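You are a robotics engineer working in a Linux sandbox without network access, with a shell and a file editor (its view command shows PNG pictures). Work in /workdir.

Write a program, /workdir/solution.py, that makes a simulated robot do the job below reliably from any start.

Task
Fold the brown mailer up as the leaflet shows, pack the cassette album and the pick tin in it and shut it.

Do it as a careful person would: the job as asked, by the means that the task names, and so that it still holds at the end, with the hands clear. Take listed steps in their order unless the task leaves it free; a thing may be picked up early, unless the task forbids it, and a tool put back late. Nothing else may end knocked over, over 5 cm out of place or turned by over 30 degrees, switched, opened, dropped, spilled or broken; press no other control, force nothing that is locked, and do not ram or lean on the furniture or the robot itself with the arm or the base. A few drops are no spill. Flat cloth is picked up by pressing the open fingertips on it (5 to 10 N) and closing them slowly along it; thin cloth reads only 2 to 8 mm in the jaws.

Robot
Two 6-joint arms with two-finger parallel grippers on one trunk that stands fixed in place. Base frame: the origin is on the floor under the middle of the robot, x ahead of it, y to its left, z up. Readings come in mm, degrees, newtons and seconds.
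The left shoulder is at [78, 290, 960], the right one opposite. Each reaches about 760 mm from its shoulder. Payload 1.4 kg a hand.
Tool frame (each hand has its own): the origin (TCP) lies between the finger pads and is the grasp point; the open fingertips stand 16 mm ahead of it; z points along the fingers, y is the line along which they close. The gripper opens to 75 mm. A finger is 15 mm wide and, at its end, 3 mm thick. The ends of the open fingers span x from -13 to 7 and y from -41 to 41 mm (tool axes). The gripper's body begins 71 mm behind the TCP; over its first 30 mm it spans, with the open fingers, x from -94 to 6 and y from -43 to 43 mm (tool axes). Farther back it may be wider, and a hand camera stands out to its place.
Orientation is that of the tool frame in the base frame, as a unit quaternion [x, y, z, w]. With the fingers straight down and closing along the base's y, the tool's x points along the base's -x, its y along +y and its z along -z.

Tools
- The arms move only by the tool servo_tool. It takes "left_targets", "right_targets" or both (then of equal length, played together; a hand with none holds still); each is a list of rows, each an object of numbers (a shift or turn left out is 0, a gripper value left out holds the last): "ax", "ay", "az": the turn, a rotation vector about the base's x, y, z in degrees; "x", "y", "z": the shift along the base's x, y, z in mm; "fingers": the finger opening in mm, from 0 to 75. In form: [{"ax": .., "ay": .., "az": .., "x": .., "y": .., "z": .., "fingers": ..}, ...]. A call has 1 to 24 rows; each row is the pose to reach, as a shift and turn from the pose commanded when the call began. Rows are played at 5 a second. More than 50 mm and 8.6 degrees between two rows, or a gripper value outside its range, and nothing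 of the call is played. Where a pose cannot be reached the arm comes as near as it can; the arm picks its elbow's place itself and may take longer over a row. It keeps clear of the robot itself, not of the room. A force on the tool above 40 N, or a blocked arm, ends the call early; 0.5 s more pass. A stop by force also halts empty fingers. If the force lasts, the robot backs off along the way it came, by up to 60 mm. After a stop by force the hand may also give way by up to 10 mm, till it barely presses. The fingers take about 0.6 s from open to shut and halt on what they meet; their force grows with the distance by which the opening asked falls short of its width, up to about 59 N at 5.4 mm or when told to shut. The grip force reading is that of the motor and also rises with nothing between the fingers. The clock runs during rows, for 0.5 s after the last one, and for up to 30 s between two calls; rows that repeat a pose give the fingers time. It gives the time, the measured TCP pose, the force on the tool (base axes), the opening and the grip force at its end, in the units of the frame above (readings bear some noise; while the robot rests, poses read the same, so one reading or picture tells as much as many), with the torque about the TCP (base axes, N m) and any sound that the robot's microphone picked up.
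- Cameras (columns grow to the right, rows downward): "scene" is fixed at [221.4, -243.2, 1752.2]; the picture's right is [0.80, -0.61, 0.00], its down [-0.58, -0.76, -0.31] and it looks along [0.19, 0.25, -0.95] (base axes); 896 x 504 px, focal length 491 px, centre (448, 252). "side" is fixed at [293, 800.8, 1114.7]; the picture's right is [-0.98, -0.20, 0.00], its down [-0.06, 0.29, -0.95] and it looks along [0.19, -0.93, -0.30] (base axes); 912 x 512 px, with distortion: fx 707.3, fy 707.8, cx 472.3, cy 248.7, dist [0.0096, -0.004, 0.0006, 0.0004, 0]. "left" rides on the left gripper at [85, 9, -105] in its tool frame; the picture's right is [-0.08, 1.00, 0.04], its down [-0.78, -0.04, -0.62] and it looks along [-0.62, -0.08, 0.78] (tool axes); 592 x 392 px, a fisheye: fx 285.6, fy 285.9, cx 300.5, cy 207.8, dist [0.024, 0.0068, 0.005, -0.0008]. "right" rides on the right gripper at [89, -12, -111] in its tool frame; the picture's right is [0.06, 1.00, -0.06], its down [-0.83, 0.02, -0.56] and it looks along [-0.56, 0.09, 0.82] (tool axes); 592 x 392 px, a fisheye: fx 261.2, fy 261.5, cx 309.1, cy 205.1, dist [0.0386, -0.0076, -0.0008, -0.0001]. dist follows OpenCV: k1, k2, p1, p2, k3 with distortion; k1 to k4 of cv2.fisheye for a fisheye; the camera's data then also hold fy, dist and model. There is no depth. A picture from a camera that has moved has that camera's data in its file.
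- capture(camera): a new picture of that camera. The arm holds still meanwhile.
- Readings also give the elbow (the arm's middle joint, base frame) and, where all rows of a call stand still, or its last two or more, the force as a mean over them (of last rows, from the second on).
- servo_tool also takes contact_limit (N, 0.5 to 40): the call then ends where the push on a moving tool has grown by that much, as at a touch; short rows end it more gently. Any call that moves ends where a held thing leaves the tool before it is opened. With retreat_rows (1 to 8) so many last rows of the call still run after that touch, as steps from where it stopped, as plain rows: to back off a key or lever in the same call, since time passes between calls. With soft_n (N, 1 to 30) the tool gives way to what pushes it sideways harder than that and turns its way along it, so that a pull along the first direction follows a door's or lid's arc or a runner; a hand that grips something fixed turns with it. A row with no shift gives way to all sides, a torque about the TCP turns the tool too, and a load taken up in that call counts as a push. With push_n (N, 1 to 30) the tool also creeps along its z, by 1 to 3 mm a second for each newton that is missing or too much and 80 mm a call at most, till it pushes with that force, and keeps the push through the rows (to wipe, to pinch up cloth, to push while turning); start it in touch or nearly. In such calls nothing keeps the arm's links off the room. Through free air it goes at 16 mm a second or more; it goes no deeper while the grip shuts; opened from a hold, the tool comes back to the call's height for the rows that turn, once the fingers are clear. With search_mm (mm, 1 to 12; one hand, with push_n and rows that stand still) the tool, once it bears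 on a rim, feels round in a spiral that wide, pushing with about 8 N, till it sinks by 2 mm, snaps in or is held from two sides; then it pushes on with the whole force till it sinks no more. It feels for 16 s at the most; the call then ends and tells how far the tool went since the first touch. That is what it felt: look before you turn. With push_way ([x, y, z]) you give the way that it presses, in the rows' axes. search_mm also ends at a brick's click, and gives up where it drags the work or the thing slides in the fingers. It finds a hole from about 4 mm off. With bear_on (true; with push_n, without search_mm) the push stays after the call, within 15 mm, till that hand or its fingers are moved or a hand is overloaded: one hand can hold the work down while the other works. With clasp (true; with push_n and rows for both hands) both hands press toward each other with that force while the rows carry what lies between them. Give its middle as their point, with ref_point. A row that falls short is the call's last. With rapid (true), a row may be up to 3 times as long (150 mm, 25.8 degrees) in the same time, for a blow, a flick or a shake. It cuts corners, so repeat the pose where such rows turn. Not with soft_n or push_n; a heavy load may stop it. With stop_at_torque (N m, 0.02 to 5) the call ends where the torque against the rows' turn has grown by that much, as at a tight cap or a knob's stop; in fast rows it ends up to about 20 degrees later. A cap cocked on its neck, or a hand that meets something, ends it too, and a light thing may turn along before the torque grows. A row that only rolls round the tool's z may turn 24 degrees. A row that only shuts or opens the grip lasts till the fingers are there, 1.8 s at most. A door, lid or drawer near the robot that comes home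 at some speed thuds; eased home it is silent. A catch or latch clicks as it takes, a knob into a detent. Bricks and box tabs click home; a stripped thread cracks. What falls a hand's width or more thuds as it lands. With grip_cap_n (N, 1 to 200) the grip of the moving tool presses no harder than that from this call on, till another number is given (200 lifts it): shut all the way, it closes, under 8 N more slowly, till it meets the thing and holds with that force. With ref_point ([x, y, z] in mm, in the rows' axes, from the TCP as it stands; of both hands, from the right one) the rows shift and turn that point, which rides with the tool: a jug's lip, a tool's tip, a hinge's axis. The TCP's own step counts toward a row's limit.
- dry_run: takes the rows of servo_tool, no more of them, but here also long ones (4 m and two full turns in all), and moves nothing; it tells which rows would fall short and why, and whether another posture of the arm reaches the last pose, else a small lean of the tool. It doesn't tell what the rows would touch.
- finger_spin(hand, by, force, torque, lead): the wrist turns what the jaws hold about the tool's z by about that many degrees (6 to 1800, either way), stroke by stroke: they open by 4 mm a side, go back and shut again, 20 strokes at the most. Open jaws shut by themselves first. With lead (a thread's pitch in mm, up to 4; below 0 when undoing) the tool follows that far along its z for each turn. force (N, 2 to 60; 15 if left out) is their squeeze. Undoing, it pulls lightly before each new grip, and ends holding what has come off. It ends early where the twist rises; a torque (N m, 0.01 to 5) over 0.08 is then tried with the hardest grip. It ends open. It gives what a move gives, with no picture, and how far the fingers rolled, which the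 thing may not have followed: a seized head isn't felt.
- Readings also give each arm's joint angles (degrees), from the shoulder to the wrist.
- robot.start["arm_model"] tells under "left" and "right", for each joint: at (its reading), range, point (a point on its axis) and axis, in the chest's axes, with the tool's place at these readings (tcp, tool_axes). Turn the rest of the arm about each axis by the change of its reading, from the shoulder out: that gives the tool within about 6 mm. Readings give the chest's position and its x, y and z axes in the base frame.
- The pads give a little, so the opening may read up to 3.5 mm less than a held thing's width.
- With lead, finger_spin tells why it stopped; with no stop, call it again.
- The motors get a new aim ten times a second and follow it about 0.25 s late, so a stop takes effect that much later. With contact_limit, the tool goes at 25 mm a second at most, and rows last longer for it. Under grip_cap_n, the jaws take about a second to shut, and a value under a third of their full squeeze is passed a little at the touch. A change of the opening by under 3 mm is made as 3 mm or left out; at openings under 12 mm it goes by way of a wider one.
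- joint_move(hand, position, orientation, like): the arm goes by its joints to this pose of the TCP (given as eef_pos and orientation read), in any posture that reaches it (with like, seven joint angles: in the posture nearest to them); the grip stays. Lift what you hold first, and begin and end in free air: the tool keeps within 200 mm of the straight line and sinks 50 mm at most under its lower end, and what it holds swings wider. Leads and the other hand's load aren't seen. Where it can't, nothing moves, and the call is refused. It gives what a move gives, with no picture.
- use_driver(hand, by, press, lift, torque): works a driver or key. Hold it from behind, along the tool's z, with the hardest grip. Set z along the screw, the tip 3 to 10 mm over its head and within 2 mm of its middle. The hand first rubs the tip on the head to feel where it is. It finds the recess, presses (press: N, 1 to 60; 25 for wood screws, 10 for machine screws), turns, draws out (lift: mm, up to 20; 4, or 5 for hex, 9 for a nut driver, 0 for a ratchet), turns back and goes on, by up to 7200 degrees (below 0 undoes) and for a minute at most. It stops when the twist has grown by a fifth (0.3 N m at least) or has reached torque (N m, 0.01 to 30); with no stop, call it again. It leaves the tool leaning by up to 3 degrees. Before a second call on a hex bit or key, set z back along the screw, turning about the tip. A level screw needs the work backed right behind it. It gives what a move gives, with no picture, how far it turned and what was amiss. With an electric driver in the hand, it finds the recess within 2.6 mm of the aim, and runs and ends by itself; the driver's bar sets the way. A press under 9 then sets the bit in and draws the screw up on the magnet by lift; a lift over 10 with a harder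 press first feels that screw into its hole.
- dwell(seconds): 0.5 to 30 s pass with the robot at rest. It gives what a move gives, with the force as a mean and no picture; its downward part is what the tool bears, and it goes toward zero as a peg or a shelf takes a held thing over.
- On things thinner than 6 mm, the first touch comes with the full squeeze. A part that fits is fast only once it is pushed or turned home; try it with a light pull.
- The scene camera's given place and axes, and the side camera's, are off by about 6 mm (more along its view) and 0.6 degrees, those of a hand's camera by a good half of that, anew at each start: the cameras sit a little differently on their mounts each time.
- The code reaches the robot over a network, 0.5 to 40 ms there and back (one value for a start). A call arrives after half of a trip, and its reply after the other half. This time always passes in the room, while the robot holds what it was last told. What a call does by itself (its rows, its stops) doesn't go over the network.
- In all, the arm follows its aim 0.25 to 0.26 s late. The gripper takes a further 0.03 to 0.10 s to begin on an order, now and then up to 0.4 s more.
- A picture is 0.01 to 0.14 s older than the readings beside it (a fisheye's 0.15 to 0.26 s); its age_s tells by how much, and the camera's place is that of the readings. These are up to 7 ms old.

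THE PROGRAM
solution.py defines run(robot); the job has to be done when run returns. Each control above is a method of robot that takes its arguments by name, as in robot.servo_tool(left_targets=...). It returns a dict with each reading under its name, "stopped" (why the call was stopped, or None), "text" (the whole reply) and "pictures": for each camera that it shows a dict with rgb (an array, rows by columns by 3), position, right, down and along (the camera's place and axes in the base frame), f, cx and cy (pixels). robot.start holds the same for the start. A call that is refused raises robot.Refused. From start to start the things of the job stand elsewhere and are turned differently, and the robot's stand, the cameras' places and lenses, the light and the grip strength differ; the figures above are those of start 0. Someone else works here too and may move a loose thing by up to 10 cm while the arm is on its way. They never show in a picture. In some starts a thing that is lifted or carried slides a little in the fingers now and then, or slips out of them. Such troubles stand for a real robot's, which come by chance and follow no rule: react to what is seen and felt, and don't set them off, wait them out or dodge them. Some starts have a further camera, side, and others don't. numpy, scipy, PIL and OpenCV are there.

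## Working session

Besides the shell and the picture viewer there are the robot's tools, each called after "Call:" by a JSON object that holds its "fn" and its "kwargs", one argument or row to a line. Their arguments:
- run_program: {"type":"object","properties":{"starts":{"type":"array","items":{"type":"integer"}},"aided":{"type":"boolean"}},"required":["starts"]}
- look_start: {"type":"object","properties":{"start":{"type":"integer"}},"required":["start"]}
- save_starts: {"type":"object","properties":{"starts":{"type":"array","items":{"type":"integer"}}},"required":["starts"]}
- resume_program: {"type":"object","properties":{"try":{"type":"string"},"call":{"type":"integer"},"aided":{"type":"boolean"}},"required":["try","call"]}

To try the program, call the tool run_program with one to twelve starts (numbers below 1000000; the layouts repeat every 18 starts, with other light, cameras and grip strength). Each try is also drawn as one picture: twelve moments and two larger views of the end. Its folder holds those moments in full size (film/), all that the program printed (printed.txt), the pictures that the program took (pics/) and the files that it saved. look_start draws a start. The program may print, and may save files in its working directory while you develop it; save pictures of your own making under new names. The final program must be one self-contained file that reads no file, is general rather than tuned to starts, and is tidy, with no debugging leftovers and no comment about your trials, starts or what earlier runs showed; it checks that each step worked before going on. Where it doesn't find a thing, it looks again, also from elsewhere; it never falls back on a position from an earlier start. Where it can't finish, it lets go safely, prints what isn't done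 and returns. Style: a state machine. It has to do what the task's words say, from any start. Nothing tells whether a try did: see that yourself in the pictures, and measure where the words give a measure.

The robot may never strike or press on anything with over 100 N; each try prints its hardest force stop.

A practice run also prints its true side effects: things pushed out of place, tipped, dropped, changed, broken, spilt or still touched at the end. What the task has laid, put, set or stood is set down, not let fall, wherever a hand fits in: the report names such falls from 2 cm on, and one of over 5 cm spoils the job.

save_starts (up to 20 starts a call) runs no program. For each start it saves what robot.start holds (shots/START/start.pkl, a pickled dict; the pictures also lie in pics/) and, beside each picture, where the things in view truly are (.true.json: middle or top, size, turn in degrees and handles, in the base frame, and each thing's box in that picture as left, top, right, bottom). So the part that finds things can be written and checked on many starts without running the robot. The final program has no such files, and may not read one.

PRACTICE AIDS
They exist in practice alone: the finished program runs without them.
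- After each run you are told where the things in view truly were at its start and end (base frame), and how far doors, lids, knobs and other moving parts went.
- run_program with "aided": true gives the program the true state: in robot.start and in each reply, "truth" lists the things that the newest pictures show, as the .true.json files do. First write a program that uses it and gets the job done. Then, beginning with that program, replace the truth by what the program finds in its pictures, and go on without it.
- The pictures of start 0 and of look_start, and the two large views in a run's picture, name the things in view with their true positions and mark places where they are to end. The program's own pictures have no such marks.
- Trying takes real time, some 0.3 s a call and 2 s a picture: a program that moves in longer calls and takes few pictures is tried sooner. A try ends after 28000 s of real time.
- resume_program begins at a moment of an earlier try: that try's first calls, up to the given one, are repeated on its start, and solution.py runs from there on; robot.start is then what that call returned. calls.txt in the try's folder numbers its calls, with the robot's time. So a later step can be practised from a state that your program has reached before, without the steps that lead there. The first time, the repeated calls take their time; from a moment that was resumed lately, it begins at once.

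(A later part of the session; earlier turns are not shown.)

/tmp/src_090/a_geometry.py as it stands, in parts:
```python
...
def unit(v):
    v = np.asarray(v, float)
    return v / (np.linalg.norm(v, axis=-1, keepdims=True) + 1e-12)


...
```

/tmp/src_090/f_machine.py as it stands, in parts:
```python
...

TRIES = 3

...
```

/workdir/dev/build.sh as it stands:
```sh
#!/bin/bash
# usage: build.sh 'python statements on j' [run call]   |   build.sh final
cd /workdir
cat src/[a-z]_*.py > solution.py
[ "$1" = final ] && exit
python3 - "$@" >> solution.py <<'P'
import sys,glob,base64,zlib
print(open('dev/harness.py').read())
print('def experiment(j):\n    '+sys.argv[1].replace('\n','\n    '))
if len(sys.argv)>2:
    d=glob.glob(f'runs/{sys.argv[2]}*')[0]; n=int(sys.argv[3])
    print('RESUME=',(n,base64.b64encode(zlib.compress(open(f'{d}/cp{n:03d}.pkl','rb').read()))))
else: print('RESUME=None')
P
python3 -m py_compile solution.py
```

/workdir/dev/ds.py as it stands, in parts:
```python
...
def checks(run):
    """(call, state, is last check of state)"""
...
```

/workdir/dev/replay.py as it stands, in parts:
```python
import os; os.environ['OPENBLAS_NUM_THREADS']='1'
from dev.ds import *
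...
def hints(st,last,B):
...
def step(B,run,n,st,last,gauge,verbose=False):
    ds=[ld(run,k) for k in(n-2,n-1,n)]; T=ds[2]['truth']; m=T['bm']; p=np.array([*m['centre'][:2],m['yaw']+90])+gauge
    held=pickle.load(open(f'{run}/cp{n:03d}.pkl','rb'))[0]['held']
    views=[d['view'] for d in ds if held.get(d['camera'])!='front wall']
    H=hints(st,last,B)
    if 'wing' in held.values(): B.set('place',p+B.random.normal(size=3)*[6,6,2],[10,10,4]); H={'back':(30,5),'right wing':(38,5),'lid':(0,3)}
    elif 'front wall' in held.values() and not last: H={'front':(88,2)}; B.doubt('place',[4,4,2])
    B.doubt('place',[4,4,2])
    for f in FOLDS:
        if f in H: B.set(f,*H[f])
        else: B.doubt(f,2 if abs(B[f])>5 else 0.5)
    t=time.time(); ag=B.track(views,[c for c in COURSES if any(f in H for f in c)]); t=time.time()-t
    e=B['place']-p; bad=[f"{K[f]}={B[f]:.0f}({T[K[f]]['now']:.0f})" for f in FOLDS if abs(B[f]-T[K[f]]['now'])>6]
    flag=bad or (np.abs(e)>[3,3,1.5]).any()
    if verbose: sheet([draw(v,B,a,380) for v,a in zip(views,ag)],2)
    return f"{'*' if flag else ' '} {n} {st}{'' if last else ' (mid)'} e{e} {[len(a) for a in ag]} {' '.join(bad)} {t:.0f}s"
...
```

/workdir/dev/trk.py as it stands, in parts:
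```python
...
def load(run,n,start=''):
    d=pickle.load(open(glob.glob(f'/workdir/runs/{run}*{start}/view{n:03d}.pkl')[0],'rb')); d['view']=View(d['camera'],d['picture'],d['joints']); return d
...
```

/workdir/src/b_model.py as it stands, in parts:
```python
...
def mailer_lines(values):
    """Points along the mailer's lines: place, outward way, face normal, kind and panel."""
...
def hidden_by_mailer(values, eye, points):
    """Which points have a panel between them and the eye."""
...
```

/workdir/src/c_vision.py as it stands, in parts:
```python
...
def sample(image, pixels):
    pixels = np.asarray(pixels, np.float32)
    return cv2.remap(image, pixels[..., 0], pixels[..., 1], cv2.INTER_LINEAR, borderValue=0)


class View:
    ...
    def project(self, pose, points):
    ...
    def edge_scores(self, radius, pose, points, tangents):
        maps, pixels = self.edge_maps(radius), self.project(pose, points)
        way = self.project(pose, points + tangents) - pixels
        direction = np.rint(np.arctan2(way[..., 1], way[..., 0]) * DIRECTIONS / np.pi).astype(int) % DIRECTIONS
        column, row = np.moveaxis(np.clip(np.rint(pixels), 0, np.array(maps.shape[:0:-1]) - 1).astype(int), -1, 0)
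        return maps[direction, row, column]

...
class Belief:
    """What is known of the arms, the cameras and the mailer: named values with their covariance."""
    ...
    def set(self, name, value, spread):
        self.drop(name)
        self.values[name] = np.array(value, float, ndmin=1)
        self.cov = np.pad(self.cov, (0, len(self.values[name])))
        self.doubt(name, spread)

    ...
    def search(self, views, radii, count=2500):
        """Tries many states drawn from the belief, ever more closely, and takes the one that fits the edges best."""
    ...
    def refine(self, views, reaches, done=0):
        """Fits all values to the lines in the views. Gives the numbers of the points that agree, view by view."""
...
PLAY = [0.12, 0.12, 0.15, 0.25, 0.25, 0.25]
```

```bash
cd /workdir; ls runs | tail -40; ls rp; ls shots | head -50; ls shots/0 shots/0/pics; df -h . | tail -1
```

```text
068_start0
069_start0
070_start0
071_start0
072_start0
073_start0
074_start0
075_start0
076_start0
077_start0
078_start0
079_start0
080_start0
081_start0
082_start0
083_start0
085_start1
085_start10
085_start11
085_start5
086_start12
086_start14
086_start16
086_start17
086_start2
086_start4
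086_start5
086_start7
086_start8
087_start5
088_start5
089_start5
090_start0
090_start1
090_start13
090_start15
090_start2
090_start3
090_start6
090_start9
086_start16.txt
086_start16_107.pkl
086_start16_115.pkl
086_start16_119.pkl
086_start16_123.pkl
086_start16_131.pkl
086_start16_138.pkl
086_start16_150.pkl
086_start16_158.pkl
086_start16_165.pkl
086_start16_169.pkl
086_start16_178.pkl
086_start16_187.pkl
086_start16_213.pkl
086_start16_220.pkl
086_start16_224.pkl
086_start16_23.pkl
086_start16_233.pkl
086_start16_242.pkl
086_start16_256.pkl
086_start16_265.pkl
086_start16_276.pkl
086_start16_282.pkl
086_start16_294.pkl
086_start16_302.pkl
086_start16_309.pkl
086_start16_320.pkl
086_start16_327.pkl
086_start16_335.pkl
086_start16_34.pkl
086_start16_342.pkl
086_start16_352.pkl
086_start16_40.pkl
086_start16_49.pkl
086_start16_63.pkl
086_start16_69.pkl
086_start16_80.pkl
086_start16_95.pkl
090_start13.txt
090_start13_110.pkl
090_start13_122.pkl
090_start13_130.pkl
090_start13_134.pkl
090_start13_138.pkl
090_start13_146.pkl
090_start13_153.pkl
090_start13_165.pkl
090_start13_173.pkl
090_start13_180.pkl
090_start13_184.pkl
090_start13_193.pkl
090_start13_202.pkl
090_start13_228.pkl
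090_start13_23.pkl
090_start13_235.pkl
090_start13_239.pkl
090_start13_248.pkl
090_start13_257.pkl
090_start13_271.pkl
090_start13_280.pkl
090_start13_291.pkl
090_start13_296.pkl
090_start13_307.pkl
090_start13_315.pkl
090_start13_322.pkl
090_start13_333.pkl
090_start13_34.pkl
090_start13_340.pkl
090_start13_348.pkl
090_start13_355.pkl
090_start13_367.pkl
090_start13_38.pkl
090_start13_49.pkl
090_start13_55.pkl
090_start13_64.pkl
090_start13_78.pkl
090_start13_84.pkl
090_start13_95.pkl
0
1
10
11
12
13
14
15
16
17
18
19
2
20
21
22
23
24
25
26
27
28
29
3
30
31
32
33
34
35
4
5
6
7
8
9
shots/0:
pics
start.pkl

shots/0/pics:
000_left.json
000_left.png
000_left.true.json
000_right.json
000_right.png
000_right.true.json
000_scene.json
000_scene.png
000_scene.true.json
000_side.json
000_side.png
000_side.true.json
/dev/vda        252G  6.6G   75G   9% /
```

```bash
cd /workdir && cat dev/vw.py dev/trk.py; cat rp/090_start13.txt; python3 dev/vw.py runs/090_start13 3 330 226 227 228 289 290 291
```

```text
import sys,glob,pickle,cv2,numpy as np
# vw.py run cols H n[:l,t,r,b]...
ims=[]; H=int(sys.argv[3]); cols=int(sys.argv[2])
for a in sys.argv[4:]:
    run=sys.argv[1]
    if '/' in a: run,a=a.split('/')
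    n,_,c=a.partition(':'); d=pickle.load(open(glob.glob(f'/workdir/runs/{run}/view{int(n):03d}.pkl')[0],'rb')); im=d['picture']['rgb'][...,::-1]
    if c: c=list(map(int,c.split(','))); im=im[c[1]:c[3],c[0]:c[2]]
    im=cv2.resize(im,(int(im.shape[1]*H/im.shape[0]),H),interpolation=cv2.INTER_AREA if H<im.shape[0] else cv2.INTER_CUBIC); im=(255*(im/255.)**0.75).astype(np.uint8)
    cv2.putText(im,f"{n} {d['camera']}",(4,16),0,0.5,(0,255,255),1); ims.append(im)
rows=[np.hstack(ims[i:i+cols]) for i in range(0,len(ims),cols)]; W=max(r.shape[1] for r in rows)
cv2.imwrite('/workdir/v/a.png',np.vstack([np.pad(r,((0,0),(0,W-r.shape[1]),(0,0))) for r in rows]))
"""offline tracker tests: from dev.trk import *"""
from dev.clr import *
import time
TR={'F':'F','B':'B','L':'L','T':'T','lfe':'lfe','lbe':'lbe','rfe':'rfe','rbe':'rbe','lw':'llw','rw':'rlw','lo':'low','ro':'row','lr':'lwt','rr':'rwt','li':'liw','ri':'riw'}
def load(run,n,start=''):
    d=pickle.load(open(glob.glob(f'/workdir/runs/{run}*{start}/view{n:03d}.pkl')[0],'rb')); d['view']=View(d['camera'],d['picture'],d['joints']); return d
def jobat(d):
    j=Job(Fake()); j.belief.values=copy.deepcopy(d['values']); j.belief.cov=d['cov'].copy(); return j
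def show(j,d):
    B=j.belief; T=d['truth']; m=T['bm']
    return f"err{B['place']-[*m['centre'][:2],m['yaw']+90]} "+' '.join(f"{k}={B[n]:.0f}~{B.spread(n)[0]:.0f}({T[TR[k]]['now']:.0f})" for k,n in AB.items() if B.spread(n)[0]>0 and TR[k] in T)
def draw(view,B,agree=None,H=400,pad=25):
    lines=mailer_lines(B.values); pose=view.pose(B.values); px=view.project(pose,lines[0]); hid=hidden_by_mailer(B.values,pose[0],lines[0])
    im=view.lens['rgb'][...,::-1]; lo=np.maximum(px.min(0)-pad,0).astype(int); hi=np.minimum(px.max(0)+pad,im.shape[1::-1]).astype(int)
    s=H/(hi[1]-lo[1]); im=cv2.resize(im[lo[1]:hi[1],lo[0]:hi[0]],None,fx=s,fy=s,interpolation=cv2.INTER_CUBIC); im=(255*(im/255.)**0.75).astype(np.uint8)
    for i,p in enumerate(px):
        if not hid[i]: cv2.circle(im,tuple(int(c) for c in((p-lo+.5)*s)),1,(0,255,0) if agree is not None and i in agree else(0,0,255),-1)
    return im
def sheet(ims,cols=2):
    rows=[np.hstack(ims[i:i+cols]) for i in range(0,len(ims),cols)]; W=max(r.shape[1] for r in rows)
    cv2.imwrite('/workdir/v/a.png',np.vstack([np.pad(r,((0,0),(0,W-r.shape[1]),(0,0))) for r in rows]))
def see(j,d):
    v=d['view']; B=j.belief
    if v.camera in HANDS: B.set(v.name,np.zeros(6),PLAY)
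    ag=B.refine([v],(6,3,2),B.search(v,(8,4,2)))[0]; im=draw(v,B,ag); B.drop(v.name); return ag,im
  23 SET_ASIDE cassette (mid) e[-0.9  0.7  0.4] [79, 208, 274]  1s
  34 SET_ASIDE cassette e[-1.2  1.   0.4] [218, 209, 268]  1s
  38 SET_ASIDE tin (mid) e[-1.8  0.3  0.5] [216, 220, 329]  1s
  49 SET_ASIDE tin e[-2.1  0.5  0.5] [215, 161, 326]  1s
  55 HOOK_WING (mid) e[-2.2  0.   0.3] [163, 81, 198]  1s
  64 HOOK_WING e[-2.8  0.3  0.5] [169, 95, 206]  1s
  78 LIFT_LID (mid) e[-1.8 -0.1  0.3] [293, 109, 266]  3s
  84 LIFT_LID e[-1.7  0.3 -0.3] [305, 118, 284]  3s
  95 FOLD_BACK e[-1.8 -1.3  0.3] [87, 241, 159]  3s
  110 RAISE_FRONT e[-1.3 -0.3  0.2] [135, 174, 209]  2s
* 122 FOLD_FRONT e[-2.6  0.1 -0.6] [87, 129, 127] lfe=-1(-13) rfe=-0(-13) 1s
* 130 FOLD_BACK_EAR left (mid) e[-1.8 -1.2 -0.1] [201, 159] F=92(86) lfe=-1(-13) rfe=-0(-13) 1s
* 134 FOLD_BACK_EAR left (mid) e[-1.4 -1.2  0.3] [150, 155] lfe=-1(-13) rfe=-0(-13) 1s
* 138 FOLD_BACK_EAR left (mid) e[-1.  -1.6  0.2] [149, 148] lfe=-2(-13) rfe=0(-13) 1s
* 146 FOLD_BACK_EAR left e[-0.6 -0.9 -0.1] [178, 153] lfe=-2(-13) rfe=0(-13) 1s
* 153 FOLD_FRONT_EAR left e[-0.9 -1.4 -0.1] [129, 140] rfe=0(-13) 1s
* 165 FOLD_BACK_EAR right (mid) e[ 0.3 -0.2 -0.3] [220, 139] rfe=-0(-13) 1s
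* 173 FOLD_BACK_EAR right e[ 0.5 -0.  -0.1] [234, 148] rfe=-0(-13) 1s
  180 FOLD_FRONT_EAR right e[-0.  -0.6  0.5] [158, 173]  1s
  184 HOOK_SIDE right (mid) e[ 1.5 -0.8  0.5] [147, 195]  1s
  193 HOOK_SIDE right e[ 1.  -0.7  0.1] [186, 169]  1s
  202 RAISE_SIDE right e[ 0.3 -0.  -0.4] [146, 178]  1s
* 228 LOCK_SIDE right e[-0.4 -0.2 -0.4] [162, 163, 107] B=88(64) rlw=96(19) 5s
* 235 HOOK_SIDE left (mid) e[ 1.4 -1.3  0.6] [163, 98] rlw=96(19) 1s
* 239 HOOK_SIDE left (mid) e[ 1.1 -0.5  0.5] [146, 84] rlw=96(19) 1s
* 248 HOOK_SIDE left e[ 1.6 -0.3  0.4] [184, 87] rlw=98(19) 1s
* 257 RAISE_SIDE left e[-0.3  0.3  0.1] [93, 80] lbe=72(85) lwt=51(42) rlw=100(19) 1s
* 271 LOCK_SIDE left e[ 0.  -0.3 -0.5] [88, 103] rlw=91(19) 4s
* 280 PACK cassette (mid) e[ 1.7 -0.5 -0.3] [45, 170, 109] lbe=81(90) rfe=81(90) rbe=82(90) rlw=92(19) 1s
* 291 PACK cassette e[-0.3 -0.4 -0.3] [114, 177, 106] lbe=81(90) rfe=79(90) rbe=81(90) rlw=92(19) 1s
* 296 PACK tin (mid) e[ 2.5 -1.2 -0.2] [155, 41, 102] lbe=81(90) rfe=79(90) rbe=80(90) rlw=91(19) 1s
* 307 PACK tin e[ 1.9 -1.   0. ] [110, 104, 94] lfe=82(90) lbe=81(90) rfe=79(90) rbe=80(90) rlw=92(19) 1s
* 315 FOLD_WING right (mid) e[ 1.7 -0.   0.2] [150, 107] lfe=82(90) lbe=81(90) rfe=79(90) rbe=80(90) rlw=92(19) 1s
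* 322 FOLD_WING right e[ 1.5  0.1 -1.1] [99, 122] lfe=82(90) lbe=80(90) rfe=78(90) rbe=79(90) 2s
* 333 FOLD_WING left (mid) e[ 1.3 -1.2  0.3] [127, 128] lfe=77(90) lbe=79(90) rfe=77(90) rbe=79(90) 1s
* 340 FOLD_WING left e[ 1.3 -0.3 -0.7] [83, 134] lfe=76(90) lbe=79(90) rfe=76(90) rbe=80(90) 2s
* 348 BEND_TUCK left e[ 1.8 -0.1 -0.5] [82, 95] lfe=77(90) lbe=80(90) rfe=76(90) rbe=80(90) 2s
* 355 SHUT_LID left (mid) e[ 2.7 -1.4 -0.1] [99, 130, 94] lfe=77(90) lbe=82(90) rfe=76(90) rbe=80(90) 1s
* 367 SHUT_LID left e[ 3.9 -1.  -0. ] [195, 256, 137] lfe=77(90) lbe=83(90) rfe=77(90) rbe=80(90) rlw=83(89) 2sTraceback (most recent call last):
  File "/workdir/dev/vw.py", line 7, in <module>
    n,_,c=a.partition(':'); d=pickle.load(open(glob.glob(f'/workdir/runs/{run}/view{int(n):03d}.pkl')[0],'rb')); im=d['picture']['rgb'][...,::-1]
                                               ~~~~~~~~~~~~~~~~~~~~~~~~~~~~~~~~~~~~~~~~~~~~~~~~~~~~~~^^^
IndexError: list index out of range
```

View /workdir/v/a.png

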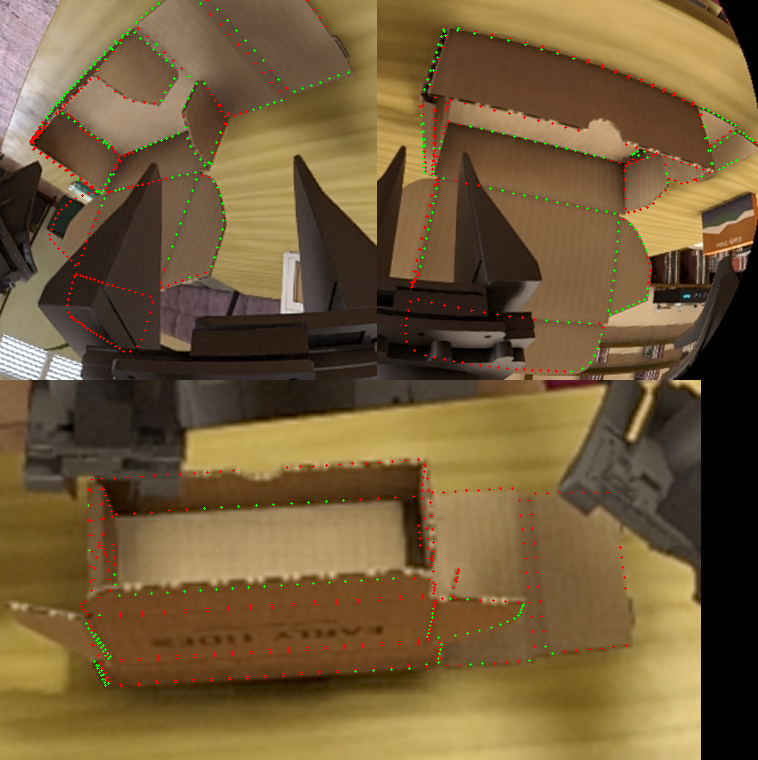

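```bash
cd /workdir && cat > dev/scanev.py <<'P'
import os; os.environ['OPENBLAS_NUM_THREADS']='1'
from dev.replay import *
import dev.replay as RP
os.makedirs('/workdir/sc',exist_ok=True)
for run in RUNS[int(sys.argv[1])::2]:
    RP.run=run; out=[]
    for n,st,last in checks(run):
        if not last: continue
        try: cp=pickle.load(open(f'{run}/cp{n:03d}.pkl','rb'))
        except Exception: continue
        B=Belief(); B.values,B.cov=cp[2]; H=hints(st,last,B)
        if not H: continue
        ds=[ld(run,k) for k in(n-2,n-1,n)]; views=[d['view'] for d in ds]; held=cp[0]['held']
        for v in views:
            if v.joints is not None: B.set(v.name,np.zeros(6),np.array(PLAY)*(3 if held.get(v.camera) else 1))
        B.refine(views,(4,2,2),B.search(views,(4,2),600))
        poses=[v.pose(B.values) for v in views]
        for names in [c for c in COURSES if any(f in H for f in c)]:
            keys=np.reshape(COURSES[names],(-1,len(names))); step=1.5 if names[0] in('back','lid') else 4; now=np.array([B[k] for k in names])
            course=np.vstack([np.linspace(a,b,int(np.abs(b-a).max()/step)+1) for a,b in zip(keys,keys[1:])]+[now]); rec=[]
            for ang in course:
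                values={**B.values,**dict(zip(names,np.array(ang)[:,None]))}
                p,o,nr,kd,own=mailer_lines(values); t=np.cross(nr,o); row=[]
                for v,pose in zip(views,poses):
                    px=v.project(pose,p); vis=(kd<=BEND)&~hidden_by_mailer(values,pose[0],p)
                    ins=v.project(pose,p-5*o); ln=np.linalg.norm(v.project(pose,p+t)-px,axis=1)
                    row.append(np.column_stack([vis,px,v.edge_scores(2 if v.joints is None else 4,pose,p,t),v.edge_scores(1 if v.joints is None else 2,pose,p,t),sample(v.lit,px[None])[0],sample(v.colour,ins[None])[0],ln,(unit(pose[0]-p)*nr).sum(1),kd,own,np.linalg.norm(pose[0]-p,axis=1)]).astype(np.float16))
                rec.append(row)
            out.append(dict(n=n,st=st,names=names,course=course,rec=np.array(rec),held=held,step=step))
    pickle.dump(out,open(f'/workdir/sc/{os.path.basename(run)}.pkl','wb'))
P
(nohup python3 -m dev.scanev 0 > /tmp/s0.log 2>&1 &) ; (nohup python3 -m dev.scanev 1 > /tmp/s1.log 2>&1 &); sed -i 's/^TRIES = 3/TRIES = 5/' src/f_machine.py; dev/build.sh 'j.run()'; sleep 20; cat /tmp/s0.log
```

```text
(no output)
```

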